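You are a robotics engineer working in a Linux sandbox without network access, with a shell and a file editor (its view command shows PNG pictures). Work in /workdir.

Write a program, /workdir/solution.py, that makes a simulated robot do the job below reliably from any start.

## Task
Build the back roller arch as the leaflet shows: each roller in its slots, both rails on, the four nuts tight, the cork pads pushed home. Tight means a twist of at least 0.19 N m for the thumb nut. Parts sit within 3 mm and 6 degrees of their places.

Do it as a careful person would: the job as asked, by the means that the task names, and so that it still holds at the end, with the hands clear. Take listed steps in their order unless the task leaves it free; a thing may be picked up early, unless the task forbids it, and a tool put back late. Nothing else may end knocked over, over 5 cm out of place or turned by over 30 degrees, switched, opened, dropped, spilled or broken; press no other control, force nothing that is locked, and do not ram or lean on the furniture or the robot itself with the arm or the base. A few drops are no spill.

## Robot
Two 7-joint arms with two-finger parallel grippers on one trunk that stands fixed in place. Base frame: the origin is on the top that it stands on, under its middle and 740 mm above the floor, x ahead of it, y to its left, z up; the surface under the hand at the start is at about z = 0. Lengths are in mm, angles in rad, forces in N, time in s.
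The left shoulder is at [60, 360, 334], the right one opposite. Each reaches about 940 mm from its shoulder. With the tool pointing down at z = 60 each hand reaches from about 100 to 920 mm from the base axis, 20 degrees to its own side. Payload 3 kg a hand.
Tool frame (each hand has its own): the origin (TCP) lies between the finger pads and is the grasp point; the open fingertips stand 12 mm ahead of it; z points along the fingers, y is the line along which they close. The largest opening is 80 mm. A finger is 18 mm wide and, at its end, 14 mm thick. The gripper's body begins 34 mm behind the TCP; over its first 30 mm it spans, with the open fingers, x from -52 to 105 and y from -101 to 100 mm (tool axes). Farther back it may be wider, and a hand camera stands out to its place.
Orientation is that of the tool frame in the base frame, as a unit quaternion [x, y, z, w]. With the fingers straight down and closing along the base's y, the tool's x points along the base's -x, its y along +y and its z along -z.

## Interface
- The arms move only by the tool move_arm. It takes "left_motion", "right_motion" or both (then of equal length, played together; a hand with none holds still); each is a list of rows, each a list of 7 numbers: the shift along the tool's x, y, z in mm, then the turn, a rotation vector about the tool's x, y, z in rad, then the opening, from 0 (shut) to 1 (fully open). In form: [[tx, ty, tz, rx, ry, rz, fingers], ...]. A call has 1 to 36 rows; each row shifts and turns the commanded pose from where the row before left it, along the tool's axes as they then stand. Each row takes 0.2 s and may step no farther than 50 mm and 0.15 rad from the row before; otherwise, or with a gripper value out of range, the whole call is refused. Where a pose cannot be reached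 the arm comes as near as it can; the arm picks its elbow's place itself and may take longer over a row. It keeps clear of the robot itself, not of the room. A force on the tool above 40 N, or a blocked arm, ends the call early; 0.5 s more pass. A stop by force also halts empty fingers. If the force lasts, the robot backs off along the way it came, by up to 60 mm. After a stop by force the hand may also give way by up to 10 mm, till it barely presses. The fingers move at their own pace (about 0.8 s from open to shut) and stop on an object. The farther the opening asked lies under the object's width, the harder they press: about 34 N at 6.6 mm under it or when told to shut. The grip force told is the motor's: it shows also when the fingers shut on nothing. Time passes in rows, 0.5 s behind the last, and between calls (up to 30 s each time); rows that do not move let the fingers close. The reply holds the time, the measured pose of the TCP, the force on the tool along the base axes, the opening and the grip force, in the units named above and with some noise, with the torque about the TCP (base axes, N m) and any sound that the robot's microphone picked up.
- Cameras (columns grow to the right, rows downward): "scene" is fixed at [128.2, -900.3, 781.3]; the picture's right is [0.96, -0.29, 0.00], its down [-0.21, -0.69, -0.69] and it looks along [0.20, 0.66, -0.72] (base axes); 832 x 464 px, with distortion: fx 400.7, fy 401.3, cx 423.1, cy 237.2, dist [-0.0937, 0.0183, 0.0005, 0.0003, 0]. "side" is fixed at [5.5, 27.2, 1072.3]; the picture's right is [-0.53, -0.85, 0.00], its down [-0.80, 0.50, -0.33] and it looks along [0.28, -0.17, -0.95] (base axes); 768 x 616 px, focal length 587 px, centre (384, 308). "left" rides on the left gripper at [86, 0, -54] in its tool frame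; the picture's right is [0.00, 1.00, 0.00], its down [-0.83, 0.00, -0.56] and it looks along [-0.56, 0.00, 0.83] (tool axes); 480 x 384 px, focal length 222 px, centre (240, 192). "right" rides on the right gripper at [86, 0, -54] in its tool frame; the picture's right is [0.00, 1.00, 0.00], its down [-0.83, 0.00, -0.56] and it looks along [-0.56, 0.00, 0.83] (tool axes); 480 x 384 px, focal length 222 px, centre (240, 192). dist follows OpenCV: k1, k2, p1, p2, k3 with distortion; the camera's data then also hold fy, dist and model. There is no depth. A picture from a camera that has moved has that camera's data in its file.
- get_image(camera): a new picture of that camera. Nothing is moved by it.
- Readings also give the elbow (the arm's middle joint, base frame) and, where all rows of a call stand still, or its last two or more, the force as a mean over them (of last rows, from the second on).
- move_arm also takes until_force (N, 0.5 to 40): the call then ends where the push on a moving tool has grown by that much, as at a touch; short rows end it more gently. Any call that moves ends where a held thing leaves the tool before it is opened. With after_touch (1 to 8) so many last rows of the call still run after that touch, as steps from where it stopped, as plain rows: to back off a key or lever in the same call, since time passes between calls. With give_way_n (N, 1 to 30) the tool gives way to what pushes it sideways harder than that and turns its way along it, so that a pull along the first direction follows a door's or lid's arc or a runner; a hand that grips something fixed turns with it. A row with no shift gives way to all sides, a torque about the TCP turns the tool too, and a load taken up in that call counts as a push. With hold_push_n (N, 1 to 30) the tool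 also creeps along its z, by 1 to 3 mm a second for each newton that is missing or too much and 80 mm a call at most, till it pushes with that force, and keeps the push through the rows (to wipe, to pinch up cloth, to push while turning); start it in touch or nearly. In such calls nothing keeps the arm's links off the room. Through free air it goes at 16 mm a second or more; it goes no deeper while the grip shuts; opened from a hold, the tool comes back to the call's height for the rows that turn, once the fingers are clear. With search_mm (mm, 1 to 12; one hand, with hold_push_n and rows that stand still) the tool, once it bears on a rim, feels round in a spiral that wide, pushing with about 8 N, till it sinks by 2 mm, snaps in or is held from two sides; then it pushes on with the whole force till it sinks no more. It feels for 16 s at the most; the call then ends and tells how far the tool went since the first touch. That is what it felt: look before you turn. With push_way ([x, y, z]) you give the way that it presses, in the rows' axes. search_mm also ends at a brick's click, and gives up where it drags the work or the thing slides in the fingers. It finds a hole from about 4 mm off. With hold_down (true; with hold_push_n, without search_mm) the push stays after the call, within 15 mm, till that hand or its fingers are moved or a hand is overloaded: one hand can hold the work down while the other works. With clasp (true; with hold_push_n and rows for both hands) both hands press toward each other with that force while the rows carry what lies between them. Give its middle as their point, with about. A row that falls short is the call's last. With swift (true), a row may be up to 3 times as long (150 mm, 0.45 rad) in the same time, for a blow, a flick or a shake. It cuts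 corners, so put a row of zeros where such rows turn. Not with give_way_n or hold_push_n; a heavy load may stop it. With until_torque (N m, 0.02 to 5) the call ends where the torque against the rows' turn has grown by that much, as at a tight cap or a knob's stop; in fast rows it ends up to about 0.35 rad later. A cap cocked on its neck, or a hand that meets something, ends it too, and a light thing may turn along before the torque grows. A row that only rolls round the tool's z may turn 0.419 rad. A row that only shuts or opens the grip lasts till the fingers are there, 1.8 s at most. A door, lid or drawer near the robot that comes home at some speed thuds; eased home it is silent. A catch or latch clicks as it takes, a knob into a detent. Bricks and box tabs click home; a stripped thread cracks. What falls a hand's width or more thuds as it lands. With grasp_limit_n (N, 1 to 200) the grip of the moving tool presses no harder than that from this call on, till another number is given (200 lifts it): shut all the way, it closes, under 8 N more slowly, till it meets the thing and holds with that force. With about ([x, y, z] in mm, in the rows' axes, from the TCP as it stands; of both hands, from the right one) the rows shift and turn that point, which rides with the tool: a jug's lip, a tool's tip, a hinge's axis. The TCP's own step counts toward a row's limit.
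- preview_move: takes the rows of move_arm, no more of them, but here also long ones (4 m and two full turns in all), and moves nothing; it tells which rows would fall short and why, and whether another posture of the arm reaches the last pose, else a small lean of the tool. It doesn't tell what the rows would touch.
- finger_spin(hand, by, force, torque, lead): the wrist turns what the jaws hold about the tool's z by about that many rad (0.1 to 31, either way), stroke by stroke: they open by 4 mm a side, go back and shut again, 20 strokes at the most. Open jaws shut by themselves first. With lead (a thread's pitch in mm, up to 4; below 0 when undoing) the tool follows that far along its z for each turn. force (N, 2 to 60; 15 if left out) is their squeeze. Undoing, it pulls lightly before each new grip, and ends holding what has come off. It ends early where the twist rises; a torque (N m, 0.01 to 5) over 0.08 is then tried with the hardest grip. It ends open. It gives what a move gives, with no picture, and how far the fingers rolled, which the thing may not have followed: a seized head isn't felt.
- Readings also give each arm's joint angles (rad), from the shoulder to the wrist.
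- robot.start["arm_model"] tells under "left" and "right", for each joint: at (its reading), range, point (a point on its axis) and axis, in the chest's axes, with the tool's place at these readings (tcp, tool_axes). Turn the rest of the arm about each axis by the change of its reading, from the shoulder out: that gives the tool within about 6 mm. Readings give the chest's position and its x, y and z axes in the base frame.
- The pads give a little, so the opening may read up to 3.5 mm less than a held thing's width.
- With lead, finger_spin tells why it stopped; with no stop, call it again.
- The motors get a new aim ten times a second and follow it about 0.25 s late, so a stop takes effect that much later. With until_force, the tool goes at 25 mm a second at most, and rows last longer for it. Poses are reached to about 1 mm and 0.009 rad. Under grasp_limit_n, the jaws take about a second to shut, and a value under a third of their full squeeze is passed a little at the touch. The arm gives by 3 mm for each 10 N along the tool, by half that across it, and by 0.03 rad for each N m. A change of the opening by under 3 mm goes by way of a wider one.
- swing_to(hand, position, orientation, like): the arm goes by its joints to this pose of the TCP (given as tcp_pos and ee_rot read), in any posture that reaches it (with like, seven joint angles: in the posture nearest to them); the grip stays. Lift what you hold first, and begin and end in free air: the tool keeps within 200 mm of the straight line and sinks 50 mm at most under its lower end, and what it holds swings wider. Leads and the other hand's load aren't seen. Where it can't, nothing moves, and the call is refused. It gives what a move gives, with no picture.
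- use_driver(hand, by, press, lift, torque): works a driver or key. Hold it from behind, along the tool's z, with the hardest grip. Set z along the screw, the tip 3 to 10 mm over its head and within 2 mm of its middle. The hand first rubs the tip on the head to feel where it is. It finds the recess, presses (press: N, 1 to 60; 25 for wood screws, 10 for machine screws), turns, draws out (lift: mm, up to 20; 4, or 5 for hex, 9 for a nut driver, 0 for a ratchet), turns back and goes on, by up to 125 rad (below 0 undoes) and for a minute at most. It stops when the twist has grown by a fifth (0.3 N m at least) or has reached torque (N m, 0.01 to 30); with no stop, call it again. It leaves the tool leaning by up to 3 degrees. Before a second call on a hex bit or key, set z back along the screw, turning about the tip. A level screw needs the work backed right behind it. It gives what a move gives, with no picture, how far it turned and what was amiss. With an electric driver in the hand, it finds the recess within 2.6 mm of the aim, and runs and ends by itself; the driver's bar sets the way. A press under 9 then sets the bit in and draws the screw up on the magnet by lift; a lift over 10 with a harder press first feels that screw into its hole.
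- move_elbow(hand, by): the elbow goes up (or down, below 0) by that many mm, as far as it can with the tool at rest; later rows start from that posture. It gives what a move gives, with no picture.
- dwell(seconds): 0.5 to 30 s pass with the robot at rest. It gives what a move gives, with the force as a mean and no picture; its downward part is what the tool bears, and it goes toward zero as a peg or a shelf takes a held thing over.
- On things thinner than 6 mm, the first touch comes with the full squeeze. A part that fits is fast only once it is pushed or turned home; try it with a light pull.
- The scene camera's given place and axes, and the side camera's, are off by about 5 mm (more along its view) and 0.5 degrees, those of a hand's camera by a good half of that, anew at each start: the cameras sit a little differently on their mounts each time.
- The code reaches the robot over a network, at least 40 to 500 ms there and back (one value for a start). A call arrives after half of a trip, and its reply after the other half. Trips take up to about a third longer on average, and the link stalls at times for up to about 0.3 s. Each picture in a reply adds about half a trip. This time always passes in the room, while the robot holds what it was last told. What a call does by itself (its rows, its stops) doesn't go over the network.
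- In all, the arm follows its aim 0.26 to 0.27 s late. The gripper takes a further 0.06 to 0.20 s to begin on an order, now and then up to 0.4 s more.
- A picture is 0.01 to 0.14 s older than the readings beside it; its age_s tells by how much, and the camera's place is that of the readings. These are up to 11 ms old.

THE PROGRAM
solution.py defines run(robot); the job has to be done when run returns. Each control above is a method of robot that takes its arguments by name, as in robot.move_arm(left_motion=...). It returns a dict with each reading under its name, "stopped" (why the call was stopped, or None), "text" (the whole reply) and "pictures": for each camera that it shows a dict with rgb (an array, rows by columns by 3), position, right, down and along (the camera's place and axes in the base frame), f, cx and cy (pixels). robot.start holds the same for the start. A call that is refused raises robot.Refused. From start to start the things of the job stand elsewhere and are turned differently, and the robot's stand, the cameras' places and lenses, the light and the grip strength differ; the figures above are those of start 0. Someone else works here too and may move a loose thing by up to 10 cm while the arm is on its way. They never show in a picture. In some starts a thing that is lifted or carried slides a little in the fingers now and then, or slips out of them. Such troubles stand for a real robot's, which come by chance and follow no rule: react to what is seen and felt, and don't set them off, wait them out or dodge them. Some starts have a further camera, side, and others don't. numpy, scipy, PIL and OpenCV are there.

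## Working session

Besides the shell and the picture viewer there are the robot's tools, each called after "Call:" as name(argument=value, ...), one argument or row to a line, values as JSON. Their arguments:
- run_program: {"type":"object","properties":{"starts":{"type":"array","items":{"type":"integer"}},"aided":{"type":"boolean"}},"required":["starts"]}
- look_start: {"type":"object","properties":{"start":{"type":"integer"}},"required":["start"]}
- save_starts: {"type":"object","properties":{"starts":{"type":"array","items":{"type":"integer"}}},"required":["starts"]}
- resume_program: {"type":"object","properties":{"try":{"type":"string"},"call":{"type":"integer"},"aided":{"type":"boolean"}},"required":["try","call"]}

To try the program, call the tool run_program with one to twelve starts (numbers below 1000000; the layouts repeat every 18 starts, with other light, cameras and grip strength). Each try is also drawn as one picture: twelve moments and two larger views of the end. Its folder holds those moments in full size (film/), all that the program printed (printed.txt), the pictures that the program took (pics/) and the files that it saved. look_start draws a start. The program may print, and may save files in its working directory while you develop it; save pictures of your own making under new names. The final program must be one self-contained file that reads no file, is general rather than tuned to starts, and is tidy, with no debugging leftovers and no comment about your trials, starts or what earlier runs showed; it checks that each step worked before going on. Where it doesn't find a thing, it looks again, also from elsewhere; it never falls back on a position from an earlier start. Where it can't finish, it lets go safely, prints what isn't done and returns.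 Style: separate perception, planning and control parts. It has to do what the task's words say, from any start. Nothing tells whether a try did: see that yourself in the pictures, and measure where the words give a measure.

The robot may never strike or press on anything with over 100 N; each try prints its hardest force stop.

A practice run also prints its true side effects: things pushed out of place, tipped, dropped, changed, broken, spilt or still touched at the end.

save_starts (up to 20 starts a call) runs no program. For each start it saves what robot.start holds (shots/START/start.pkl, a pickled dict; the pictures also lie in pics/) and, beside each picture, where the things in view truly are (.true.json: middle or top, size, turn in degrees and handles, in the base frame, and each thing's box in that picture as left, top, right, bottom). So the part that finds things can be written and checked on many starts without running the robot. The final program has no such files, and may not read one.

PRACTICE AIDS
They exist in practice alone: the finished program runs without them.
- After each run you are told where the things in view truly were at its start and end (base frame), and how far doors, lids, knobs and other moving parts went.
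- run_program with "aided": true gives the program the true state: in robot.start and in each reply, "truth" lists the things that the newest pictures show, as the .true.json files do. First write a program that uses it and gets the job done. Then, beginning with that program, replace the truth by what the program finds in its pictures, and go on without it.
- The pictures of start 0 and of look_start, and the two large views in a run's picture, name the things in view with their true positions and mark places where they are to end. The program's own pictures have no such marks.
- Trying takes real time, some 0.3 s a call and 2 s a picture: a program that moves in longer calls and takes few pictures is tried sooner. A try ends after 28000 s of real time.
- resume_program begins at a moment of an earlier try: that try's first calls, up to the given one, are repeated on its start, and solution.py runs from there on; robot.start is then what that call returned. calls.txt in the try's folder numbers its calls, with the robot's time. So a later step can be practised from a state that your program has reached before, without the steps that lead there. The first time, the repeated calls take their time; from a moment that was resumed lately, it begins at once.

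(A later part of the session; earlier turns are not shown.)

```bash
cd /workdir; cat src/00_head.py src/10_geometry.py src/20_parts.py src/30_robot.py
```

```text
"""Builds the back roller arch as its leaflet shows: rollers, rails, thumb nuts, cork pads.

The parts of this file, each using only those before it:
  Geometry    poses and shapes
  Models      the things of the job and the robot's own body
  Perception  finds and measures the things in the hand cameras' pictures
  Planning    chooses grips, postures, paths and viewpoints
  Control     drives the arms and the grippers
  The job     runs the steps in order and checks each of them

Lengths are in mm. Angles are in degrees, except for joint angles and rotation vectors.
"""
import heapq
import itertools
from collections import namedtuple
from contextlib import suppress
from functools import cached_property, lru_cache
from typing import NamedTuple

import cv2
import numpy as np
from scipy import ndimage
from scipy.sparse.csgraph import dijkstra
from scipy.spatial import ConvexHull, cKDTree
from scipy.spatial.transform import Rotation


# ======================================================================================
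# Geometry
# ======================================================================================

def unit(v):
    v = np.asarray(v, float)
    return v / np.maximum(np.linalg.norm(v, axis=-1, keepdims=True), 1e-12)


def length(v):
    return np.linalg.norm(v, axis=-1)


def dot(a, b):
    return np.sum(a * b, axis=-1)


def pose(position=(0, 0, 0), rotation=np.eye(3)):
    out = np.eye(4)
    out[:3, 3], out[:3, :3] = position, rotation
    return out


def shift(x=0.0, y=0.0, z=0.0):
    return pose((x, y, z))


def turn(x=0.0, y=0.0, z=0.0):
    return pose(rotation=Rotation.from_rotvec((x, y, z), degrees=True).as_matrix())


def inverse(place):
    return pose(-place[:3, :3].T @ place[:3, 3], place[:3, :3].T)


def apply(place, points):
    return np.asarray(points, float) @ place[:3, :3].T + place[:3, 3]


def rotation_between(a, b):
    """The rotation vector, in the axes of pose a, that turns it into pose b."""
    return Rotation.from_matrix(a[:3, :3].T @ b[:3, :3]).as_rotvec()


def difference(a, b):
    """The distance and the angle between two poses."""
    return length(b[:3, 3] - a[:3, 3]), np.degrees(length(rotation_between(a, b)))


def between(a, b, share):
    rotation = Rotation.from_rotvec(share * rotation_between(a, b)).as_matrix()
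    return pose(a[:3, 3] + share * (b[:3, 3] - a[:3, 3]), a[:3, :3] @ rotation)


def heading(place):
    return np.degrees(np.arctan2(place[1, 0], place[0, 0]))


def angle(u, v):
    return np.degrees(np.arccos(np.clip(dot(unit(u), unit(v)), -1, 1)))


def thinned(points, spacing):
    """Indices of the first point in each cell of a grid."""
    cells = np.floor(points / spacing).astype(np.int64) + 2 ** 15
    return np.sort(np.unique(cells @ (2 ** 16) ** np.arange(points.shape[1]), return_index=True)[1])


def spread_out(points, count):
    """So many of the points, as far from each other as can be."""
    chosen, distances = [0], np.full(len(points), np.inf)
    while len(chosen) < min(count, len(points)):
        distances = np.minimum(distances, length(points - points[chosen[-1]]))
        chosen.append(np.argmax(distances))
    return points[chosen]


def box(xs, ys, zs):
    return np.array(list(itertools.product(xs, ys, zs)), float)


def prism(outline, ys):
    """An outline in x and z, drawn out along y."""
    return np.array([(x, y, z) for x, z in outline for y in ys], float)


def lathe(profile, sides=24):
    """A profile of (z, radius), turned about the z axis."""
    angles = np.arange(sides) * 2 * np.pi / sides
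    return np.array([(r * np.cos(a), r * np.sin(a), z) for z, r in profile for a in angles])


def mirrored(pieces, axis):
    return pieces + [piece * np.where(np.arange(3) == axis, -1, 1) for piece in pieces]


UP = np.array([0.0, 0.0, 1.0])
DOWN = turn(y=180)
FAR = 30.0
GLOBE = lathe([(np.cos(a), np.sin(a)) for a in np.linspace(0.2, np.pi - 0.2, 7)], 12) * 1.05
Edges = namedtuple('Edges', 'points tangents normals_a normals_b')
Skin = namedtuple('Skin', 'points normals')


class Shape:
    """A rigid shape: the union of convex pieces, each given by its corners."""

    def __init__(self, pieces, spacing=3.0):
        self.pieces, self.spacing = pieces, spacing
        self.hulls = [ConvexHull(piece) for piece in pieces]
        self.planes = [np.unique(hull.equations.round(7), axis=0) for hull in self.hulls]
        self.corners = np.vstack(pieces)
        self.centres = np.array([(piece.min(0) + piece.max(0)) / 2 for piece in pieces])
        self.radii = np.array([length(p - c).max() for p, c in zip(pieces, self.centres)])

    def gaps(self, points):
        """How far at least each point lies outside the shape; negative inside."""
        return np.min([(planes[:, :3] @ points.T + planes[:, 3:]).max(0) for planes in self.planes], axis=0)

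    def hides(self, points, eye, grown=-0.1):
        """Which points the shape hides from the eye."""
        hidden = np.zeros(len(points), bool)
        rays = eye - points
        offsets = eye - self.centres
        along = np.clip(unit(rays) @ offsets.T, 0, length(rays)[:, None])
        near = dot(offsets, offsets) + along * (along - 2 * unit(rays) @ offsets.T) < (self.radii + grown) ** 2
        for piece in np.flatnonzero(near.any(0)):
            planes, some = self.planes[piece], np.flatnonzero(near[:, piece] & ~hidden)
            heights = points[some] @ planes[:, :3].T + planes[:, 3] - grown
            slopes = rays[some] @ planes[:, :3].T + 1e-9
            crossings = -heights / slopes
            hidden[some] = (np.where(slopes < 0, crossings, 0).max(1, initial=0)
                            < np.where(slopes > 0, crossings, 1).min(1, initial=1))
        return hidden

    def _exposed(self, points, normals):
        """Which surface points aren't buried in another piece."""
        return self.gaps(points + 0.005 * normals) > 0

    @cached_property
    def edges(self):
        """Points along all edges, with the normals of the two faces that meet there."""
        rows = []
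        for hull in self.hulls:
            normals = hull.equations[:, :3]
            for face, corner in zip(*np.nonzero(hull.neighbors > np.arange(len(normals))[:, None])):
                other = hull.neighbors[face, corner]
                if normals[face] @ normals[other] < 0.99999:
                    a, b = hull.points[np.delete(hull.simplices[face], corner)]
                    count, tangent = max(1, round(length(b - a) / self.spacing)), unit(b - a)
                    rows += [(a + (b - a) * (i + 0.5) / count, tangent, normals[face], normals[other])
                             for i in range(count)]
        points, tangents, normals_a, normals_b = np.array(rows).transpose(1, 0, 2)
        keep = np.all([self._exposed(points - 0.03 * unit(np.cross(np.cross(own, other), own)), own)
                       for own, other in ((normals_a, normals_b), (normals_b, normals_a))], axis=0)
        return Edges(points[keep], tangents[keep], normals_a[keep], normals_b[keep])

    @cached_property
    def skin(self):
        """Evenly spread points of the surface, with their normals."""
        random, points, normals = np.random.default_rng(0), [], []
        for hull in self.hulls:
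            corners = hull.points[hull.simplices]
            areas = length(np.cross(corners[:, 1] - corners[:, 0], corners[:, 2] - corners[:, 0]))
            faces = random.choice(len(areas), int(2 * areas.sum() / self.spacing ** 2) + 1, p=areas / areas.sum())
            points.append(np.einsum('nc,ncx->nx', random.dirichlet(np.ones(3), len(faces)), corners[faces]))
            normals.append(hull.equations[faces, :3])
        points, normals = np.vstack(points), np.vstack(normals)
        keep = np.flatnonzero(self._exposed(points, normals))
        keep = keep[thinned(points[keep], self.spacing)]
        return Skin(points[keep], normals[keep])

    @cached_property
    def cloud(self):
        """Points that stand for the shape as an obstacle."""
        return np.vstack([self.edges.points[thinned(self.edges.points, 2)], self.skin.points])

    @cached_property
    def sparse(self):
        return self.cloud[thinned(self.cloud, 6)]


# ======================================================================================
# Models: the things of the job
# ======================================================================================

Rest = namedtuple('Rest', 'pose span')


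class Kind(Shape):
    """One sort of thing, with x along its length.

    Its rests are the ways in which it can lie, each with the span of headings that need to be told apart.
    """

    def __init__(self, name, colour, pieces, rests=(Rest(np.eye(4), 180),), spin_axis=None, spacing=3.0):
        super().__init__(pieces, spacing)
        self.name, self.colour, self.rests, self.spin_axis = name, colour, rests, spin_axis
        self.middle = (self.corners.min(0) + self.corners.max(0)) / 2
        self.radius = length(self.corners - self.middle).max()


class Body:
    """A thing where it is believed to be. Once it is built in, its seat is its pose on the frame."""

    def __init__(self, kind, place):
        self.kind, self.pose, self.seat = kind, place, None

    @property
    def middle(self):
        return apply(self.pose, self.kind.middle)

    @property
    def cloud(self):
        return apply(self.pose, self.kind.cloud)

    def gaps(self, points):
        return self.kind.gaps(apply(inverse(self.pose), points))

    def hides(self, points, eye, grown=-0.1):
        local = inverse(self.pose)
        return self.kind.hides(apply(local, points), apply(local, eye), grown)


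SLOT_PITCH, ARCH_END, PLATE_END_TOP, BAR_TOP, STUD_TOP = 40, 145, 30, 26, 50
STUD_X, STUD_Y, PEG_X, RAIL_THICKNESS, NUT_HEIGHT = 166, 66, 167, 7, 15
RIDGE_PITCH, RACK_RISE = 8.42, 6


def arch(x):
    """How high the arch rises over its flat ends."""
    return 45 * max(0.0, 1 - (x / ARCH_END) ** 2)


def frame_pieces():
    def top(x):
        return PLATE_END_TOP - 0.3 + arch(x)

    plate, foot, slot = (57, 75), 2.3, 4.4
    quarter = [box((ARCH_END, 185), plate, (foot, top(185))),
               lathe([(29, 3), (STUD_TOP - 1.5, 3), (STUD_TOP, 2)], 16) + (STUD_X, STUD_Y, 0),
               lathe([(25, 3.5), (36, 3.5), (37, 2.5)], 16) + (PEG_X, 26, 0)]
    for a, b in ((k * SLOT_PITCH + slot, (k + 1) * SLOT_PITCH - slot) for k in range(4)):
        outline = [(a, foot), (a, top(a) - 3), (a + 1.7, top(a + 1.7))]
        if b < ARCH_END:
            outline += [((a + b) / 2, top((a + b) / 2)), (b - 1.7, top(b - 1.7)), (b, top(b) - 3), (b, foot)]
        else:
            outline += [(ARCH_END, top(ARCH_END)), (ARCH_END, foot)]
        quarter.append(prism(outline, plate))
    slots = [box((x - slot, x + slot), plate, (foot, top(x) - 10.7)) for x in SLOT_PITCH * np.arange(-3, 4)]
    bar = box((148, 184.6), (-57, 57), (4.3, BAR_TOP))
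    return mirrored(mirrored(quarter, 0) + slots, 1) + mirrored([bar], 0)


def rail_pieces():
    xs = np.linspace(0, ARCH_END, 11)
    half = [prism([(x, arch(x) + z) for x in pair for z in (0, RAIL_THICKNESS)], (-9, 9))
            for pair in zip(xs, xs[1:])]
    end = box((ARCH_END, 185), (-9, 9), (0, RAIL_THICKNESS))
    return mirrored(half + [end, hole(RAIL_THICKNESS) + (STUD_X, 0, 0)], 0)


def hole(z):
    """A disc that barely stands out of a face and so gives the rim of a screw hole as an edge."""
    return lathe([(z - 1, 3.3), (z + 0.05, 3.3)], 16)


def roller_pieces(drum_profiles):
    profiles = drum_profiles + [[(50, 4), (73, 4), (74, 3)], [(-1, 7), (20, 7)]]
    return mirrored([lathe(profile)[:, [2, 0, 1]] for profile in profiles], 0)


def pad_pieces():
    angles = np.linspace(0, np.pi, 13)
    across, high = np.sign(np.cos(angles)) * np.abs(np.cos(angles)) ** 0.6, np.abs(np.sin(angles)) ** 0.6
    corners = []
    for x, half_width, top in ((29, 17.1, 28.3), (40, 15.5, 27.7), (44, 12.8, 25.2), (45.8, 10.4, 21)):
        section = list(zip(half_width * across, 14.4 + (top - 14.4) * high)) + [(half_width, 0), (-half_width, 0)]
        corners += [(side * x, y, z) for y, z in section for side in (1, -1)]
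    return [np.array(corners)]


def rack_pieces(slots):
    middles = (np.arange(slots) - (slots - 1) / 2) * 56
    cuts = [middles[0] - 20, *(middles[:, None] + (-5.5, 5.5)).ravel(), middles[-1] + 20]
    bar = [box(cuts[i:i + 2], (57, 75), (0, 20 if i % 2 else 30)) for i in range(len(cuts) - 1)]
    return mirrored(bar, 1) + [box((-10, 10), (-57, 57), (0, 5))]


def roller_kind(name, colour, drum_profiles):
    return Kind(name, colour, roller_pieces(drum_profiles), (Rest(shift(z=18), 180),), spin_axis=0)


FRAME = Kind('frame', 'wood', frame_pieces())
RIDGED = roller_kind('ridged roller', 'wood', [[(x - 4.21, 14.8), (x - 0.7, 18), (x + 0.7, 18), (x + 4.21, 14.8)]
                                               for x in 35 + RIDGE_PITCH * np.arange(-2, 3)])
BALL = roller_kind('ball roller', 'teal', [[(35 + 22.9 * np.cos(a), 18.1 * np.sin(a))
                                            for a in np.linspace(0.2, np.pi - 0.2, 14)]])
SMOOTH = roller_kind('smooth roller', 'walnut', [[(14, 16), (16, 18.1), (54, 18.1), (56, 16)]])
ROLLERS = (RIDGED, BALL, SMOOTH)
RAIL = Kind('rail', 'walnut', rail_pieces(), (Rest(np.eye(4), 180), Rest(shift(y=26, z=9) @ turn(x=90), 360)))
NUT = Kind('thumb nut', 'brass', [lathe([(5.5, 12.9), (13.5, 12.9), (NUT_HEIGHT, 12)], 32),
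                                  lathe([(0, 7), (6, 7)], 16), hole(NUT_HEIGHT)],
           (Rest(np.eye(4), 1), Rest(shift(z=NUT_HEIGHT) @ turn(x=180), 1)), spin_axis=2)
PAD = Kind('cork pad', 'wood', pad_pieces(), (Rest(np.eye(4), 180), Rest(shift(y=14, z=17) @ turn(x=90), 360)))
RACKS = (Kind('long rack', 'wood', rack_pieces(4)), Kind('short rack', 'wood', rack_pieces(3)))
LEAFLET = Kind('leaflet', 'paper', [apply(shift(z=5) @ turn(y=30), box((0, 2), (-210, 210), (0, 294)))],
               (Rest(np.eye(4), 120),), spacing=5.0)


AXLE_HEIGHTS = {0: 68.0, 40: 64.6, 80: 54.3, 120: 37.2}


def roller_seats(*xs):
    return [shift(x, 0, AXLE_HEIGHTS[abs(x)]) @ turn(z=90) for x in xs]


# The leaflet's steps in their order: the kind of part, and its poses on the frame.
STEPS = {RIDGED: roller_seats(0, -80, 80), BALL: roller_seats(-40, 40), SMOOTH: roller_seats(-120, 120),
         RAIL: [shift(0, y, PLATE_END_TOP) for y in (-STUD_Y, STUD_Y)],
         NUT: [shift(x, y, PLATE_END_TOP + RAIL_THICKNESS) for x in (-STUD_X, STUD_X) for y in (-STUD_Y, STUD_Y)],
         PAD: [shift(x, 0, BAR_TOP) @ turn(z=90) for x in (-PEG_X, PEG_X)]}


def level(kind, place):
    """The same pose of a thing; a roller's is spun so that its z points up."""
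    if kind not in ROLLERS:
        return place
    across = unit(np.cross(UP, place[:3, 0]))
    return pose(place[:3, 3], np.column_stack([place[:3, 0], across, np.cross(place[:3, 0], across)]))

# ======================================================================================
# Models: the robot
# ======================================================================================

SIDES = ('left', 'right')
OTHER = {'left': 'right', 'right': 'left'}
FINGERTIP, WIDEST, BASE_RADIUS = 12.3, 80.0, 97.0
CAMERA_MOUNT = pose((86, 0, -53.7), [[0, -0.8274, -0.5616], [1, 0, 0], [0, -0.5616, 0.8274]])
POLE = np.array([(0, 0, 15, 52), (0, 0, 60, 45), (35, 0, 90, 32), (65, 0, 90, 28), (-50, 0, 90, 35)]
                + [(22 - 0.18 * z, 0, z, 24) for z in range(125, 1000, 35)], float)
# The robot keeps its hands out of a collar round each arm's foot.
COLLAR = lathe([(z, 101.5) for z in range(32, 141, 6)] + [(140, r) for r in (94, 86, 78, 70)], 120) + (60, 360, 0)


@lru_cache(maxsize=None)
def hand_shape(opening, with_camera=True):
    """The gripper in the tool frame: two fingers, palm, camera bracket, camera and wrist."""
    inner = opening / 2
    finger = np.vstack([box((-9, 9), (inner, inner + 14), (FINGERTIP,)),
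                        box((-10.5, 10.5), (inner, inner + 28), (-24, -34))])
    palm = np.vstack([box((-x, x), (-y, y), zs) for x, y, zs in (
        (18, 60, (-34,)), (13, 94, (-34,)), (15, 99, (-38,)), (18, 102, (-44,)), (20, 103, (-60, -120)),
        (32, 40, (-90, -120)))])
    camera = [box((-52.5, 0), (-15, 15), (-43, -85)),
              np.vstack([prism([(0, -36), (50, -36), (84, -58), (84, -100), (0, -100)], (-20, 20)),
                         prism([(74, -36), (97, -50), (109, -66), (109, -76), (92, -100)], (-12, 12))])]
    return Shape(mirrored([finger], 1) + [palm] + (camera if with_camera else []))


class Arm:
    """Kinematics and bulk of one arm, in the joint angles that the robot reads."""
    UPPER, OFFSET, FORE, WRIST, HAND = 316.0, 82.5, 384.0, 88.0, 207.0
    ZERO = np.array([0, 0, 0, 0, 0, np.pi, np.pi])
    LINKS = [(0, 0, 0), (0, 0, -90), (0, UPPER, 90), (OFFSET, 0, 90), (-OFFSET, FORE, -90), (0, 0, 90),
             (WRIST, HAND, 90)]
    # Balls (x, y, z, radius) that fill the base, from the shoulder, and each link, in its own frame.
    BASE = [(0, 0, -320, 76), (-40, 35, -320, 58), (-40, -35, -320, 58), (-85, 45, -320, 58), (-85, -45, -320, 58),
            (0, 0, -270, 70), (0, 0, -215, 62), (0, 0, -170, 60)]
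    BALLS = [[(0, -75, 0, 58), (0, -30, 0, 60), (0, -25, -70, 55), (0, 0, -120, 60)],
             [(0, 0, 30, 58), (0, 0, 75, 58), (0, -70, 25, 55), (0, -120, 0, 58), (0, -170, 0, 58)],
             [(0, 0, -100, 58), (20, 10, -55, 55), (80, 60, 0, 54), (80, 20, 0, 54)],
             [(0, 0, 20, 54), (0, 0, 60, 54), (-65, 55, 10, 55), (-82, 100, 0, 56)],
             [(0, 0, -240, 55), (0, 15, -200, 50), (0, 55, -160, 38), (0, 78, -115, 32), (0, 85, -70, 34),
              (0, 80, 0, 50), (0, 35, 0, 50)],
             [(0, 0, 5, 50), (45, 10, 0, 46), (88, 35, 0, 48), (88, -10, 0, 48)],
             [(0, 0, -175, 46), (0, 0, -135, 46), (0, -60, -125, 30)]]
    HAND_BALLS = [(0, y, z, 32) for y in (-75, -25, 25, 75) for z in (-55, -95)] + [
        (45, 0, -70, 25), (86, 0, -60, 28), (0, 25, -10, 25), (0, -25, -10, 25)]

    def __init__(self, model, chest):
        self.shoulder = np.round(chest) + model['point'][0]
        self.low, self.high = np.array(model['range'], float).T
        mirror = np.sign(model['axis'][0][2])
        self.sign = np.array([mirror, 1, mirror, -1, mirror, -1, mirror])
        self.base = np.array(self.BASE, float) + (*self.shoulder, 0)
        balls = self.BALLS + [self.HAND_BALLS]
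        self.part_of_ball = np.repeat(np.arange(8), [len(some) for some in balls])
        self.local_balls = np.vstack(balls).astype(float)
        for link in range(7):
            self.local_balls[self.part_of_ball == link, 1 + link % 2] *= mirror

    def frames(self, joints):
        """Poses of the seven links, (..., 7, 4, 4); the last one is the tool's."""
        angles = np.asarray(joints, float) * self.sign + self.ZERO
        out = np.empty(angles.shape + (4, 4))
        frame = pose(self.shoulder)
        for i, (a, d, twist) in enumerate(self.LINKS):
            c, s = np.cos(angles[..., i]), np.sin(angles[..., i])
            ct, st = np.cos(np.radians(twist)), np.sin(np.radians(twist))
            step = np.zeros(c.shape + (4, 4))
            step[..., 0, 0], step[..., 0, 1] = c, -s
            step[..., 1, 0], step[..., 1, 1] = s * ct, c * ct
            step[..., 2, 0], step[..., 2, 1] = s * st, c * st
            step[..., :, 2], step[..., :, 3] = (0, -st, ct, 0), (a, -st * d, ct * d, 1)
            frame = frame @ step
            out[..., i, :, :] = frame
        return out

    def tool(self, joints):
        return self.frames(joints)[..., 6, :, :]

    def balls(self, joints):
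        """The balls of the moving links and of the hand in the base frame, (..., count, 4)."""
        frames = self.frames(joints)[..., np.minimum(self.part_of_ball, 6), :, :]
        out = np.einsum('...nij,nj->...ni', frames[..., :3], self.local_balls[:, :3]) + frames[..., 3]
        out[..., 3] = self.local_balls[:, 3]
        return out

    def postures(self, tool, step=0.03):
        """All postures that put the tool at this pose, sampled along the last joint."""
        last = np.tile(np.arange(self.low[6], self.high[6], step) * self.sign[6] + self.ZERO[6], 2)
        branch = np.repeat([1, -1], len(last) // 2)
        x7, y7, z7 = tool[:3, :3].T
        x6, y6 = np.cos(last)[:, None] * x7 - np.sin(last)[:, None] * y7, -z7
        wrist = tool[:3, 3] - self.HAND * z7 - self.WRIST * x6 - self.shoulder
        span, out = length(wrist), unit(wrist)
        upper, fore = np.hypot(self.UPPER, self.OFFSET), np.hypot(self.FORE, self.OFFSET)
        upper_skew, fore_skew = np.arctan2(self.OFFSET, self.UPPER), np.arctan2(self.OFFSET, self.FORE)
        with np.errstate(invalid='ignore'):
            at_elbow = np.arccos((upper ** 2 + fore ** 2 - span ** 2) / (2 * upper * fore))
            at_wrist = np.arccos((fore ** 2 + span ** 2 - upper ** 2) / (2 * fore * span)) + fore_skew
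            a, b = dot(out, x6), dot(out, y6)
            q6 = np.arctan2(a, b) + branch * np.arccos(np.cos(at_wrist) / np.hypot(a, b))
        q4 = at_elbow - np.pi - upper_skew - fore_skew
        z5 = np.sin(q6)[:, None] * x6 + np.cos(q6)[:, None] * y6
        x5 = np.cos(q6)[:, None] * x6 - np.sin(q6)[:, None] * y6
        x4 = -unit(out - dot(out, z5)[:, None] * z5)
        q5 = np.arctan2(-dot(x5, np.cross(x4, z5)), dot(x5, x4))
        z3 = np.sin(q4)[:, None] * x4 + np.cos(q4)[:, None] * z5
        x3 = np.cos(q4)[:, None] * x4 - np.sin(q4)[:, None] * z5
        found = []
        for lean in (1, -1):
            q1 = np.arctan2(lean * z3[:, 1], lean * z3[:, 0])
            q2 = lean * np.arccos(np.clip(z3[:, 2], -1, 1))
            z2 = np.stack([-np.sin(q1), np.cos(q1), 0 * q1], axis=1)
            q3 = np.arctan2(dot(x3, z2), dot(x3, np.cross(z2, z3)))
            found.append(np.stack([q1, q2, q3, q4, q5, q6 % (2 * np.pi), last], axis=1))
        joints = (np.vstack(found) - self.ZERO) * self.sign
        return joints[np.all((joints >= self.low) & (joints <= self.high), axis=1)]
```

```bash
cd /workdir; cat src/40_perception.py
```

```text
# ======================================================================================
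# Perception: pictures
# ======================================================================================

# Each material is a streak in the plane of log(red / green) and log(blue / green), counted from the table's colour.
COLOURS = {'table': ((-0.04, 0.03), (0.07, -0.05)), 'paper': ((0.18, -0.12), (0.26, -0.22)),
           'walnut': ((0.32, -0.16), (0.58, -0.39)), 'wood': ((0.33, -0.35), (0.55, -0.75)),
           'brass': ((0.18, -0.33), (0.42, -1.2)), 'teal': ((-0.18, -0.08), (-1.0, -0.08))}


def chroma(image):
    logs = np.log(cv2.GaussianBlur(image, (0, 0), 0.7) + 10)
    return np.dstack([logs[..., 0] - logs[..., 1], logs[..., 2] - logs[..., 1]])


class Camera:
    """What is known of one hand camera: how it sits on the hand and which tint it gives the table."""

    def __init__(self):
        self.mount, self.tints = CAMERA_MOUNT, []

    def learn_tint(self, image):
        tints = chroma(image)[::4, ::4].reshape(-1, 2)
        bluish = tints[(tints[:, 1] - tints[:, 0] > 0.12) & (tints[:, 0] > -0.45)]
        if len(bluish) > len(tints) / 10:
            self.tints.append(np.median(bluish, axis=0))

    @property
    def tint(self):
        return np.median(self.tints or [(-0.2, 0.13)], axis=0).astype(np.float32)


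class View:
    """One picture of a hand camera, with the pose it was taken from and the robot's own parts in it."""

    def __init__(self, camera, picture, position, gap, robot_balls):
        axes = np.column_stack([picture['right'], picture['down'], picture['along']])
        self.tool = pose(position, Rotation.from_matrix(axes @ CAMERA_MOUNT[:3, :3].T).as_matrix())
        self.camera, self.image, self.robot_balls = camera, picture['rgb'].astype(np.float32), robot_balls
        self.focal, self.centre = picture['f'], np.array([picture['cx'], picture['cy']]) - 0.5
        self.hand = Body(hand_shape(round(gap), with_camera=False), self.tool)
        camera.learn_tint(self.image)

    @property
    def pose(self):
        return self.tool @ self.camera.mount

    @property
    def eye(self):
        return self.pose[:3, 3]

    def project(self, points):
        local = apply(inverse(self.pose), points)
        return local[:, :2] / np.maximum(local[:, 2:], 0.1) * self.focal + self.centre

    def from_plane(self, origin, cell):
        """The homography from the cells (column along y, row along x) of a level grid to pixels."""
        lens = np.array([[self.focal, 0, self.centre[0]], [0, self.focal, self.centre[1]], [0, 0, 1]])
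        return lens @ inverse(self.pose)[:3] @ np.column_stack([(0, cell, 0, 0), (cell, 0, 0, 0), (*origin, 1)])

    @cached_property
    def colours(self):
        """For each material, how likely each pixel shows it."""
        tints, weights = chroma(self.image) - self.camera.tint, {}
        for name, ends in COLOURS.items():
            start, end = np.float32(ends)
            along = np.clip((tints - start) @ (end - start) / dot(end - start, end - start), 0, 1)
            off = tints - start - along[..., None] * (end - start)
            weights[name] = 1 / (1 + (off[..., 0] ** 2 + off[..., 1] ** 2) / 0.04 ** 2) ** 3
        total = sum(weights.values()) + 3e-4
        shares = {name: weight / total for name, weight in weights.items()}
        glare = np.clip((self.image[..., 0] - 205) / 30, 0, 1) * (1 - shares['table'] - shares['wood'])
        return {**shares, 'brass': np.maximum(shares['brass'], glare), 'wood': shares['wood'] + 0.8 * shares['brass'],
                'any part': sum(shares[name] for name in ('walnut', 'wood', 'brass', 'teal'))}

    def paint(self, cover, pieces):
        """Paints convex pieces into a map that tells for each pixel up to which height things are hidden."""
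        cover, to_camera = cover.copy(), inverse(self.pose)
        fresh = np.full_like(cover, -FAR)
        for piece in sorted(pieces, key=lambda corners: corners[:, 2].max()):
            local = apply(to_camera, piece)
            ahead, behind = local[local[:, 2] > 5], local[local[:, 2] <= 5][:, None]
            cut = behind + (ahead - behind) * ((5 - behind[..., 2:]) / (ahead - behind)[..., 2:])
            local = np.vstack([ahead, cut.reshape(-1, 3)])
            if len(local):
                outline = np.round(local[:, :2] / local[:, 2:] * self.focal + self.centre).astype(np.int32)
                cv2.fillConvexPoly(fresh, cv2.convexHull(outline), float(piece[:, 2].max()))
        return np.maximum(cover, cv2.dilate(fresh, np.ones((3, 3))))

    @cached_property
    def robot_cover(self):
        return self.paint(np.full(self.image.shape[:2], -FAR, np.float32),
                          [ball[:3] + ball[3] * GLOBE for ball in self.robot_balls])

    def cover(self, bodies):
        return self.paint(self.robot_cover, [apply(body.pose, piece) for body in [self.hand, *bodies]
                                             for piece in body.kind.pieces])

    def sees(self, points, bodies):
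        """Which points are in the picture and hidden neither by the robot nor by the bodies."""
        pixels = np.round(self.project(points)).astype(int)
        seen = np.all((pixels > 2) & (pixels < np.array(self.image.shape[1::-1]) - 3), axis=1)
        seen[seen] = points[seen, 2] > self.robot_cover[pixels[seen, 1], pixels[seen, 0]]
        seen[seen] = ~self.hand.hides(points[seen], self.eye, grown=0.8)
        for body in bodies:
            seen[seen] = ~body.hides(points[seen], self.eye)
        return seen

    def edge_offsets(self, pixels, normals, reach):
        """How far along each normal the likeliest edge lies, in pixels, and how strong it is."""
        step = 0.25 if reach < 5 else 0.5
        offsets = np.arange(-reach - 2, reach + 2.01, step)
        profiles = 0
        for aside in (-0.8, 0, 0.8):
            at = (pixels + aside * normals[:, ::-1] * (1, -1))[:, None] + offsets[:, None] * normals[:, None]
            profiles += cv2.remap(self.image, np.float32(at), None, cv2.INTER_LINEAR, borderMode=cv2.BORDER_REPLICATE)
        slopes = length(ndimage.gaussian_filter1d(profiles / 3, 0.6 / step, axis=1, order=1)) / step
        before, here, after, offsets = slopes[:, :-2], slopes[:, 1:-1], slopes[:, 2:], offsets[1:-1]
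        peaks = (here >= before) & (here > after) & (np.abs(offsets) <= reach)
        best = np.arange(len(pixels)), np.argmax(peaks * np.sqrt(here) * np.exp(-(offsets / reach) ** 2), axis=1)
        fine = 0.5 * (before - after)[best] / np.minimum((before + after - 2 * here)[best], -1e-6)
        return offsets[best[1]] + step * np.clip(fine, -1, 1), (peaks * here)[best]


# ======================================================================================
# Perception: measuring a thing by its edges
# ======================================================================================

# How far a thing may be from its guess: mm along x, y, z, then degrees about them.
ON_TABLE = (30, 30, 0.02, 0.01, 0.01, 20)
LEVEL = (30, 30, 5, 0.05, 0.05, 20)
ANYHOW = (10, 10, 10, 8, 8, 8)
ON_SEAT = (1.5, 1.5, 6, 3, 3, 1.5)
IN_HAND = (6, 0.4, 4, 0.5, 8, 0.4)
NUT_IN_HAND = (0.2, 0.4, 4, 0.5, 8, 0.4)
RAIL_IN_HAND = (0.4, 0.5, 4, 1, 8, 0.3)
RAIL_WATCHED = (6, 0.5, 4, 3, 8, 0.3)
Match = namedtuple('Match', 'points gradients offsets weights')
Fit = namedtuple('Fit', 'body support colour spread')


def outline(body, view, others):
    """Indices of the body's edge points that show as edges in the view."""
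    points, _, normals_a, normals_b = body.kind.edges
    rays = apply(inverse(body.pose), view.eye) - points
    front_a, front_b = dot(rays, normals_a) > 0, dot(rays, normals_b) > 0
    some = np.flatnonzero((front_a != front_b) | (front_a & front_b & (dot(normals_a, normals_b) < 0.6)))
    return some[view.sees(apply(body.pose, points[some]), [body, *others])]


def match_edges(body, view, some, reach):
    """For some edge points of a body: how many pixels off they are, and how that changes as they move."""
    camera = view.pose
    points = apply(body.pose, body.kind.edges.points[some])
    local = apply(inverse(camera), points)
    tangents = body.kind.edges.tangents[some] @ (camera[:3, :3].T @ body.pose[:3, :3]).T
    flat = local[:, :2] / local[:, 2:]
    along = (tangents[:, :2] - flat * tangents[:, 2:]) * view.focal / local[:, 2:]
    normals = unit(along[:, ::-1] * (1, -1))
    offsets, strengths = view.edge_offsets(view.project(points), normals, reach)
    gradients = np.c_[normals, -dot(normals, flat)] * view.focal / local[:, 2:] @ camera[:3, :3].T
    scale = np.minimum(1, 1.5 / length(gradients))
    return Match(points, gradients * scale[:, None], offsets * scale, np.clip((strengths - 3) / 9, 0, 1))


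def twist_rows(match, about):
    """How the offsets answer to a small shift and turn along the axes of a pose."""
    moments = np.cross(match.points - about[:3, 3], match.gradients) * np.pi / 180
    return np.hstack([match.gradients @ about[:3, :3], moments @ about[:3, :3]])


def twisted(twist):
    return shift(*twist[:3]) @ turn(*twist[3:])


def robust_step(rows, offsets, weights, reach, so_far, leeway):
    """The change of the unknowns that best explains the offsets, outliers aside."""
    step, stiffness = np.zeros(len(so_far)), 1 / np.square(leeway)
    for tolerance in np.linspace(reach / 1.5, max(0.3, reach / 5), 5):
        trusted = rows.T * (weights / (1 + ((offsets - rows @ step) / tolerance) ** 2) ** 2)
        step = np.linalg.solve(trusted @ rows + np.diag(stiffness), trusted @ offsets - stiffness * so_far)
    return step


def colour_share(body, colour, views, others):
    """How much of the body's visible surface has a colour; None if hardly any of it is in view."""
    points, normals = body.kind.skin
    some = thinned(points, body.kind.radius / 8)
    points, normals = apply(body.pose, points[some]), normals[some] @ body.pose[:3, :3].T
    shares = []
    for view in views:
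        facing = points[(angle(normals, view.eye - points) < 60) & (normals[:, 2] > 0.3)]
        columns, rows = np.round(view.project(facing[view.sees(facing, [body, *others])])).astype(int).T
        shares.extend(view.colours[colour][rows, columns])
    return np.mean(shares) if len(shares) >= 5 else None


def fit(kind, guess, views, others, leeway=ON_TABLE, about=None, reach=5.0):
    """Moves a thing from a guess until its edges lie on those in the pictures.

    The leeway counts in the axes of the pose given as about, or else in the base's, about the thing's middle.
    The support is the share of its edges that were found, for the direction of movement where that is least;
    the spread is how far its farthest point could be off, in mm.
    """
    body, so_far = Body(kind, guess), np.zeros(6)
    about = pose(body.middle) if about is None else about
    for count, span in enumerate(np.geomspace(reach, 1.5, 4).tolist() + [1.5]):
        if count in (0, 2):
            shown = [(view, some) for view in views for some in [outline(body, view, others)] if len(some) > 4]
        if not shown:
            return Fit(Body(kind, guess), 0.0, None, np.inf)
        match = Match(*map(np.concatenate, zip(*[match_edges(body, view, some, span) for view, some in shown])))
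        rows = twist_rows(match, about)
        step = robust_step(rows, match.offsets, match.weights, span, so_far, leeway)
        so_far += step
        body.pose = about @ twisted(so_far) @ inverse(about) @ guess
    found = np.minimum(1, 3 * match.weights) * np.exp(-((match.offsets - rows @ step) / 0.7) ** 2)
    per_mm = np.repeat([1, 180 / np.pi / kind.radius], 3)
    rows, free = rows * per_mm, np.array(leeway) > 1
    sure, expected = (rows.T * found) @ rows, rows.T @ rows
    support = (sure.diagonal()[free] + 0.3) / (expected.diagonal()[free] + 0.3)
    sure += np.diag(np.square(per_mm / leeway))
    if kind.spin_axis is not None:
        spin = np.r_[0, 0, 0, body.pose[:3, kind.spin_axis] @ about[:3, :3]]
        sure += 100 * np.outer(spin, spin)
    colour = colour_share(body, kind.colour, views, others)
    return Fit(body, support.min(), colour, np.linalg.eigvalsh(sure)[0] ** -0.5)


def calibrate(frame, views, others):
    """Corrects the cameras' mounts, and the frame's pose, until all views agree on the frame."""
    cameras = list(dict.fromkeys(view.camera for view in views))
    leeway = np.r_[ON_TABLE, np.tile((3, 3, 6, 0.4, 0.4, 0.4), len(cameras))]
    so_far = np.zeros(len(leeway))
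    for count, reach in enumerate((11, 9, 7, 5, 4, 3, 2, 1.5, 1.5)):
        if count in (0, 5):
            shown = [(view, some) for view in views for some in [outline(frame, view, others)] if len(some) > 4]
        matches, blocks = [match_edges(frame, view, some, reach) for view, some in shown], []
        for (view, _), match in zip(shown, matches):
            blocks.append([twist_rows(match, frame.pose)]
                          + [-twist_rows(match, view.pose) * (camera is view.camera) for camera in cameras])
        match = Match(*map(np.concatenate, zip(*matches)))
        step = robust_step(np.block(blocks), match.offsets, match.weights, reach, so_far, leeway)
        so_far += step
        frame.pose = frame.pose @ twisted(step[:6])
        for camera, twist in zip(cameras, step[6:].reshape(-1, 6)):
            camera.mount = camera.mount @ twisted(twist)


# ======================================================================================
# Perception: searching the table
# ======================================================================================

WHOLE_TABLE = ((-60, -1050), (780, 690))
CELL, LAYER = 3.0, 6.0
SURE, LIKELY = 0.35, 0.22


def area_around(point, reach):
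    return np.clip([point[:2] - reach, point[:2] + reach], *WHOLE_TABLE)


class Sweep:
    """Level maps of an area at any height, each pieced together from what several views show there."""

    def __init__(self, views, area, others, cell=CELL):
        self.origin, self.cell = np.array(area[0], float), cell
        self.size = ((np.array(area[1]) - self.origin) / cell).astype(int)
        self.xs, self.ys = (np.float32(start + cell * np.arange(count)) for start, count in zip(self.origin, self.size))
        self.views = [(view, view.cover(others)) for view in views]

    def warps(self, colour, z):
        """For each view: the map of a colour, the map of the hidden heights, and each cell's depth in the view."""
        for view, cover in self.views:
            maps = cv2.warpPerspective(cv2.merge([view.colours[colour], cover]), view.from_plane((*self.origin, z), self.cell),
                                       self.size[::-1], flags=cv2.INTER_LINEAR | cv2.WARP_INVERSE_MAP, borderValue=(0, 1e4))
            a, b, c, d = np.float32(inverse(view.pose)[2])
            yield maps[..., 0], maps[..., 1], (a * self.xs + c * z + d)[:, None] + b * self.ys

    def layer(self, colour, z):
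        """How surely each cell shows the colour in all views that see it."""
        total, weights = 0, 0
        for shown, cover, depth in self.warps(colour, z):
            weight = ((cover < 0) & (depth > 30)) * (200 / np.maximum(depth, 200)) ** 3
            total, weights = total + weight * shown, weights + weight
        return np.float32((total + 0.004) / (weights + 0.01)) ** 2

    def guesses(self, kind, rest, count):
        """The poses at which the thing's top and its surroundings best match the maps, with their scores."""
        points, weights = template(kind, rest.pose)
        levels, border = np.round(points[:, 2] / LAYER), int(length(points[:, :2]).max() / self.cell) + 1
        layers = {level: np.pad(self.layer(kind.colour, level * LAYER), border) for level in set(levels)}
        best, best_yaw = np.full(self.size, -1, np.float32), np.zeros(self.size)
        for yaw in np.arange(-rest.span / 2, rest.span / 2, min(10, np.degrees(6 / kind.radius))):
            cells = np.round(apply(turn(z=yaw), points)[:, :2] / self.cell).astype(int) + border
            score = np.zeros_like(best)
            for (i, j), level, weight in zip(cells, levels, weights):
                cv2.scaleAdd(layers[level][i:i + self.size[0], j:j + self.size[1]], weight, score, score)
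            best_yaw[score > best], best = yaw, np.maximum(best, score)
        peaks = np.argwhere((best == ndimage.maximum_filter(best, 13)) & (best > 0.12))
        peaks = sorted(map(tuple, peaks), key=lambda peak: -best[peak])[:count]
        return [(best[i, j], shift(self.xs[i], self.ys[j]) @ turn(z=best_yaw[i, j]) @ rest.pose) for i, j in peaks]


def template(kind, rest):
    """Points on the top of a lying thing, with positive weights, and just beside it, with negative ones."""
    points = apply(rest, kind.cloud)
    origin = points[:, :2].min(0) - 4.5 * kind.spacing
    cells = ((points[:, :2] - origin) / kind.spacing).astype(int)
    heights = np.full(cells.max(0) + 5, -1.0)
    np.maximum.at(heights, tuple(cells.T), points[:, 2])
    filled = ndimage.binary_closing(heights >= 0)
    nearest = ndimage.distance_transform_edt(heights < 0, return_distances=False, return_indices=True)
    away = ndimage.distance_transform_edt(~filled)
    groups = []
    for region in (ndimage.binary_erosion(filled), (away > 1.1) & (away < 2.3)):
        group = np.c_[origin + (np.argwhere(region) + 0.5) * kind.spacing, heights[tuple(nearest)][region]]
        groups.append(spread_out(group[group[:, 2] < 130], 50))
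    return np.vstack(groups), np.repeat([1 / len(groups[0]), -1 / len(groups[1])], list(map(len, groups)))


def overlap(a, b):
    """Whether two bodies would take up the same room."""
    if length(a.middle - b.middle) > a.kind.radius + b.kind.radius:
        return False
    return np.mean(b.gaps(apply(a.pose, a.kind.skin.points[::5])) < -1) > 0.04


def nearest_views(views, point, count=5):
    """The nearest views that have the point well in the picture."""
    showing = [view for view in views if angle(view.pose[:3, 2], point - view.eye) < 55]
    return sorted(showing, key=lambda view: length(point - view.eye))[:count]


def quality(found):
    return found.support * (0.7 if found.colour is None else min(1.0, found.colour / 0.6))


def fit_lying(kind, guess, views, others):
    """Fits a thing that lies on the table. A roller may lie in a rack, and its ridges can be taken for each other."""
    if kind not in ROLLERS:
        return fit(kind, guess, views, others)
    found = max((fit(kind, shift(z=z) @ guess, views, others, LEVEL) for z in (0, RACK_RISE)), key=quality)
    rise = found.body.pose[2, 3] - guess[2, 3]
    settled = shift(z=min((-rise, RACK_RISE - rise), key=abs) if rise < RACK_RISE + 4 else 0) @ found.body.pose
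    slips = (0, -RIDGE_PITCH, RIDGE_PITCH) if kind is RIDGED else (0,)
    return max((fit(kind, settled @ shift(x), views, others) for x in slips), key=quality)


def search(kind, views, others, count, area=WHOLE_TABLE, any_way_up=False):
    """The things of a kind that the views show in an area, apart from those already known, the surest first."""
    sweep, fits = Sweep(views, area, others), []
    for rest in kind.rests if any_way_up else kind.rests[:1]:
        for score, guess in sweep.guesses(kind, rest, count + 4):
            found = fit_lying(kind, guess, nearest_views(views, guess[:3, 3]), others)
            note('   cand', found.body, 'score', score, 'sup', found.support, 'col', found.colour, 'spr', found.spread)  # dev
            fits.append((score + 2 * quality(found), found))
    accepted = []
    for merit, found in sorted(fits, key=lambda pair: -pair[0]):
        if (merit > 1.1 and found.colour and quality(found) > SURE and found.spread < 2
                and not any(overlap(found.body, other) for other in [*others, *accepted])):
            accepted.append(found.body)
            found.body.merit = quality(found), found  # dev
    return accepted


# ======================================================================================
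# Perception: the whole scene
# ======================================================================================

def broad(cells, width):
    """Those of the marked cells that lie in patches at least so many cells wide."""
    return ndimage.binary_opening(cells, np.ones((width, width)))


class Room:
    """The table top and whatever stands on it that has no model: a map of heights, carved by the views.

    Beyond the table's far edge there is taken to be a wall, from which a sill may jut out.
    """
    CELL, TALL, SILL = 6.0, 700.0, 28.0

    def __init__(self, views, bodies):
        sweep = Sweep(views, WHOLE_TABLE, bodies, self.CELL)
        x, y = np.meshgrid(sweep.xs, sweep.ys, indexing='ij')
        self.grid, ground = np.dstack([x, y]), sweep.layer('table', 0)
        taken = np.zeros(ground.shape, bool)
        for body in bodies:
            taken[self.cells(body.cloud)] = True
        taken = ndimage.binary_dilation(taken, iterations=2)
        labels = ndimage.label(broad(ground > 0.5, 5))[0]
        sizes = np.bincount(labels[labels > 0], minlength=1)
        table = sizes[labels] > sizes.max() / 5
        nearest, farthest = x.min(0, where=table, initial=1e4), x.max(0, where=table, initial=0)
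        self.beyond = x > np.percentile(farthest[farthest > farthest.max() - 70], 20)
        self.on_table = ((x > np.percentile(nearest, 20) + 20) & ~self.beyond
                         & (y > np.median(y.min(1, where=table, initial=0)) + 20))
        strange = ((ground < 0.08) | ((ground < 0.25) & (x > 500))) & self.on_table & ~taken
        bulky = broad(ndimage.binary_closing(broad(strange, 3), iterations=3) | strange, 5)
        self.heights = np.maximum(self.carve(sweep, bulky, table), 15 * broad(strange, 2))
        self.heights[self.beyond] = self.TALL
        self.bare = ndimage.binary_erosion(((ground > 0.4) | taken) & self.on_table, iterations=2)

    def cells(self, points):
        cells = np.round((points[..., :2] - self.grid[0, 0]) / self.CELL).astype(int)
        return tuple(np.moveaxis(np.clip(cells, 0, np.array(self.grid.shape[:2]) - 1), -1, 0))

    def carve(self, sweep, standing, table):
        """Each cell's column rises until a view sees the table or a known thing through it."""
        heights = np.zeros(standing.shape)
        for z in (20, 40, 60, 80, 100, 130, 170):
            heights[standing] = z
            for (view, _), (shown, cover, depth) in zip(sweep.views, sweep.warps('table', z)):
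                below = view.eye[:2] + (self.grid - view.eye[:2]) * view.eye[2] / max(view.eye[2] - z, 1)
                through = (depth > 30) & (cover < min(z, 90)) & ((cover > 0) | (shown > 0.9) & table[self.cells(below)])
                standing = standing & ~broad(through, 3)
        heights[standing] = np.clip(lid(self.grid[standing, 0]), 200, self.TALL)
        return ndimage.grey_closing(heights, 7) * (heights > 0)

    def explain(self, body):
        """Takes a body that was found later off the map."""
        taken = np.zeros(self.heights.shape, bool)
        taken[self.cells(body.cloud)] = True
        self.heights[ndimage.binary_dilation(taken, iterations=3) & (self.heights < 70)] = 0
        vars(self).pop('cloud', None)

    def is_on_table(self, points):
        return self.on_table[self.cells(points)].all()

    def is_bare(self, points):
        return self.bare[self.cells(points)].all()

    @cached_property
    def cloud(self):
        beside = ndimage.minimum_filter(self.heights, 3)
        low = (self.heights > 0) & (self.heights < self.TALL)
        points = [np.c_[self.grid[low], self.heights[low]]]
        for z in (*range(6, 130, 8), *range(130, int(self.TALL), 20)):
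            faces = (beside < z) & (z < self.heights)
            jutting = self.grid[faces & self.beyond & (z > 90)] - (self.SILL, 0)
            points += [np.c_[wall, np.full(len(wall), z)] for wall in (self.grid[faces], jutting)]
        return np.vstack(points)


def lid(x):
    """How high anything is taken to stand at most, so far ahead of the robot."""
    return np.interp(x, (440, 660, 680), (100, 400, 900))


def unseen_room():
    """The lid as a cloud of points, to keep above until the table has been seen."""
    grid = np.mgrid[-100:900:20, -1100:900:20].reshape(2, -1).T
    return np.c_[grid, lid(grid[:, 0])]


class Scene:
    """What is known of the table and of the things on it."""
    COUNTS = {LEAFLET: 1, RAIL: 2, BALL: 2, SMOOTH: 2, RACKS[0]: 1, RACKS[1]: 1, PAD: 2, RIDGED: 3, NUT: 4}

    def __init__(self):
        self.cameras = {side: Camera() for side in SIDES}
        self.bodies, self.lost, self.frame, self.room = [], [], None, None

    def others(self, *bodies):
        return [body for body in self.bodies if body not in bodies]

    def loose(self, kind):
        return [body for body in self.bodies if body.kind is kind and body.seat is None]

    def free_seats(self, kind):
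        return [seat for seat in STEPS[kind] if not any(body.seat is seat for body in self.bodies)]

    def next_kind(self):
        """The kind of part that the leaflet has next; None once all are built in."""
        return next((kind for kind in STEPS if self.free_seats(kind)), None)

    def missing(self, kind):
        return self.COUNTS[kind] - sum(body.kind is kind for body in self.bodies)

    def clouds(self, *without):
        return [self.room.cloud if self.room else unseen_room()] + [body.cloud for body in self.others(*without)]

    def move_frame(self, place):
        self.frame.pose = place
        for body in self.bodies:
            if body.seat is not None:
                body.pose = place @ body.seat

    def spot_frame(self, views):
        """Finds the frame roughly, by its colour alone; True if it is there."""
        for score, guess in Sweep(views, WHOLE_TABLE, []).guesses(FRAME, FRAME.rests[0], 1):
            if score > 0.4:
                self.frame = Body(FRAME, guess)
                self.bodies = [self.frame]
                return True
        return False

    def add_missing(self, views, area=WHOLE_TABLE, any_way_up=False):
        """Searches twice, since the things found first explain what hides the others."""
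        for kind in filter(self.missing, 2 * list(self.COUNTS)):
            for body in search(kind, views, self.bodies, self.missing(kind), area, any_way_up):
                if self.missing(kind) and self.room.is_on_table(body.middle):
                    note('found', body, body.merit[0], body.merit[1].spread, versus(body, views))  # dev
                    self.bodies.append(body)
                    self.room.explain(body)

    def map_all(self, views):
        """Finds the table, the things on it, and what is left over then."""
        self.room = Room(views, self.bodies)
        self.add_missing(views)
        self.room = Room(views, self.bodies)

    def lose(self, body):
        """Notes that a body has to be searched for around its last place."""
        if body in self.bodies:
            note('lost', body)  # dev
            self.bodies.remove(body)
            self.lost.append(body)

    def notice_gaps(self, view, *without):
        """Loses the things in whose place the view shows the bare table."""
        for body in self.others(self.frame, *without):
            if body.seat is None and body.kind is not LEAFLET and length(body.middle - view.eye) < 400:
                if (colour_share(body, 'table', [view], self.others(body)) or 0) > 0.6:
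                    self.lose(body)

    def remeasure(self, body, views, leeway=ON_TABLE, about=None, nudges=()):
        """Corrects a body's pose; False if the views don't show it there. Nudges are twists to further guesses."""
        found = fit(body.kind, body.pose, views, self.others(body), leeway, about, reach=7)
        if nudges and quality(found) < 0.6:
            guesses = [about @ twisted(nudge) @ inverse(about) @ body.pose for nudge in nudges]
            nudged = max((fit(body.kind, guess, views, self.others(body), leeway, about, reach=7) for guess in guesses),
                         key=quality)
            note('  nudged', quality(found), quality(nudged))  # dev
            found = nudged if quality(nudged) > max(quality(found), SURE) + 0.08 and nudged.spread < 3 else found
        note('  fit', found.body, 'moved', difference(body.pose, found.body.pose), 'sup', found.support, 'col', found.colour, 'spr', found.spread, versus(found.body, views))  # dev
        as_expected = np.all(np.less(difference(body.pose, found.body.pose), (2.5, 2.5)))
        if quality(found) < (LIKELY if as_expected else SURE):
            return False
        body.pose = found.body.pose
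        self.move_frame(self.frame.pose)
        return True

    def find_frame_again(self, views):
        """Finds the frame near its last place, with all that is built into it; True if it is there."""
        old, standing = self.frame.pose, [body for body in self.others(self.frame) if body.seat is None]
        built_in = [apply(body.seat, piece) for body in self.others(self.frame, *standing) for piece in body.kind.pieces]
        whole = Kind('arch', 'any part', FRAME.pieces + built_in)
        sweep = Sweep(views, area_around(old[:3, 3], 380), [])
        guesses = [guess @ turn(z=yaw + 180 * (difference(old, guess)[1] > 90))
                   for _, guess in sweep.guesses(whole, whole.rests[0], 3) for yaw in (0, -4, 4)]
        found = max((fit(whole, guess, views, standing, reach=9) for guess in [old, *guesses]), key=quality)
        note('  frame again', found.body, found.support, found.colour)  # dev
        if quality(found) > SURE:
            self.move_frame(found.body.pose)
        return self.remeasure(self.frame, views)
```

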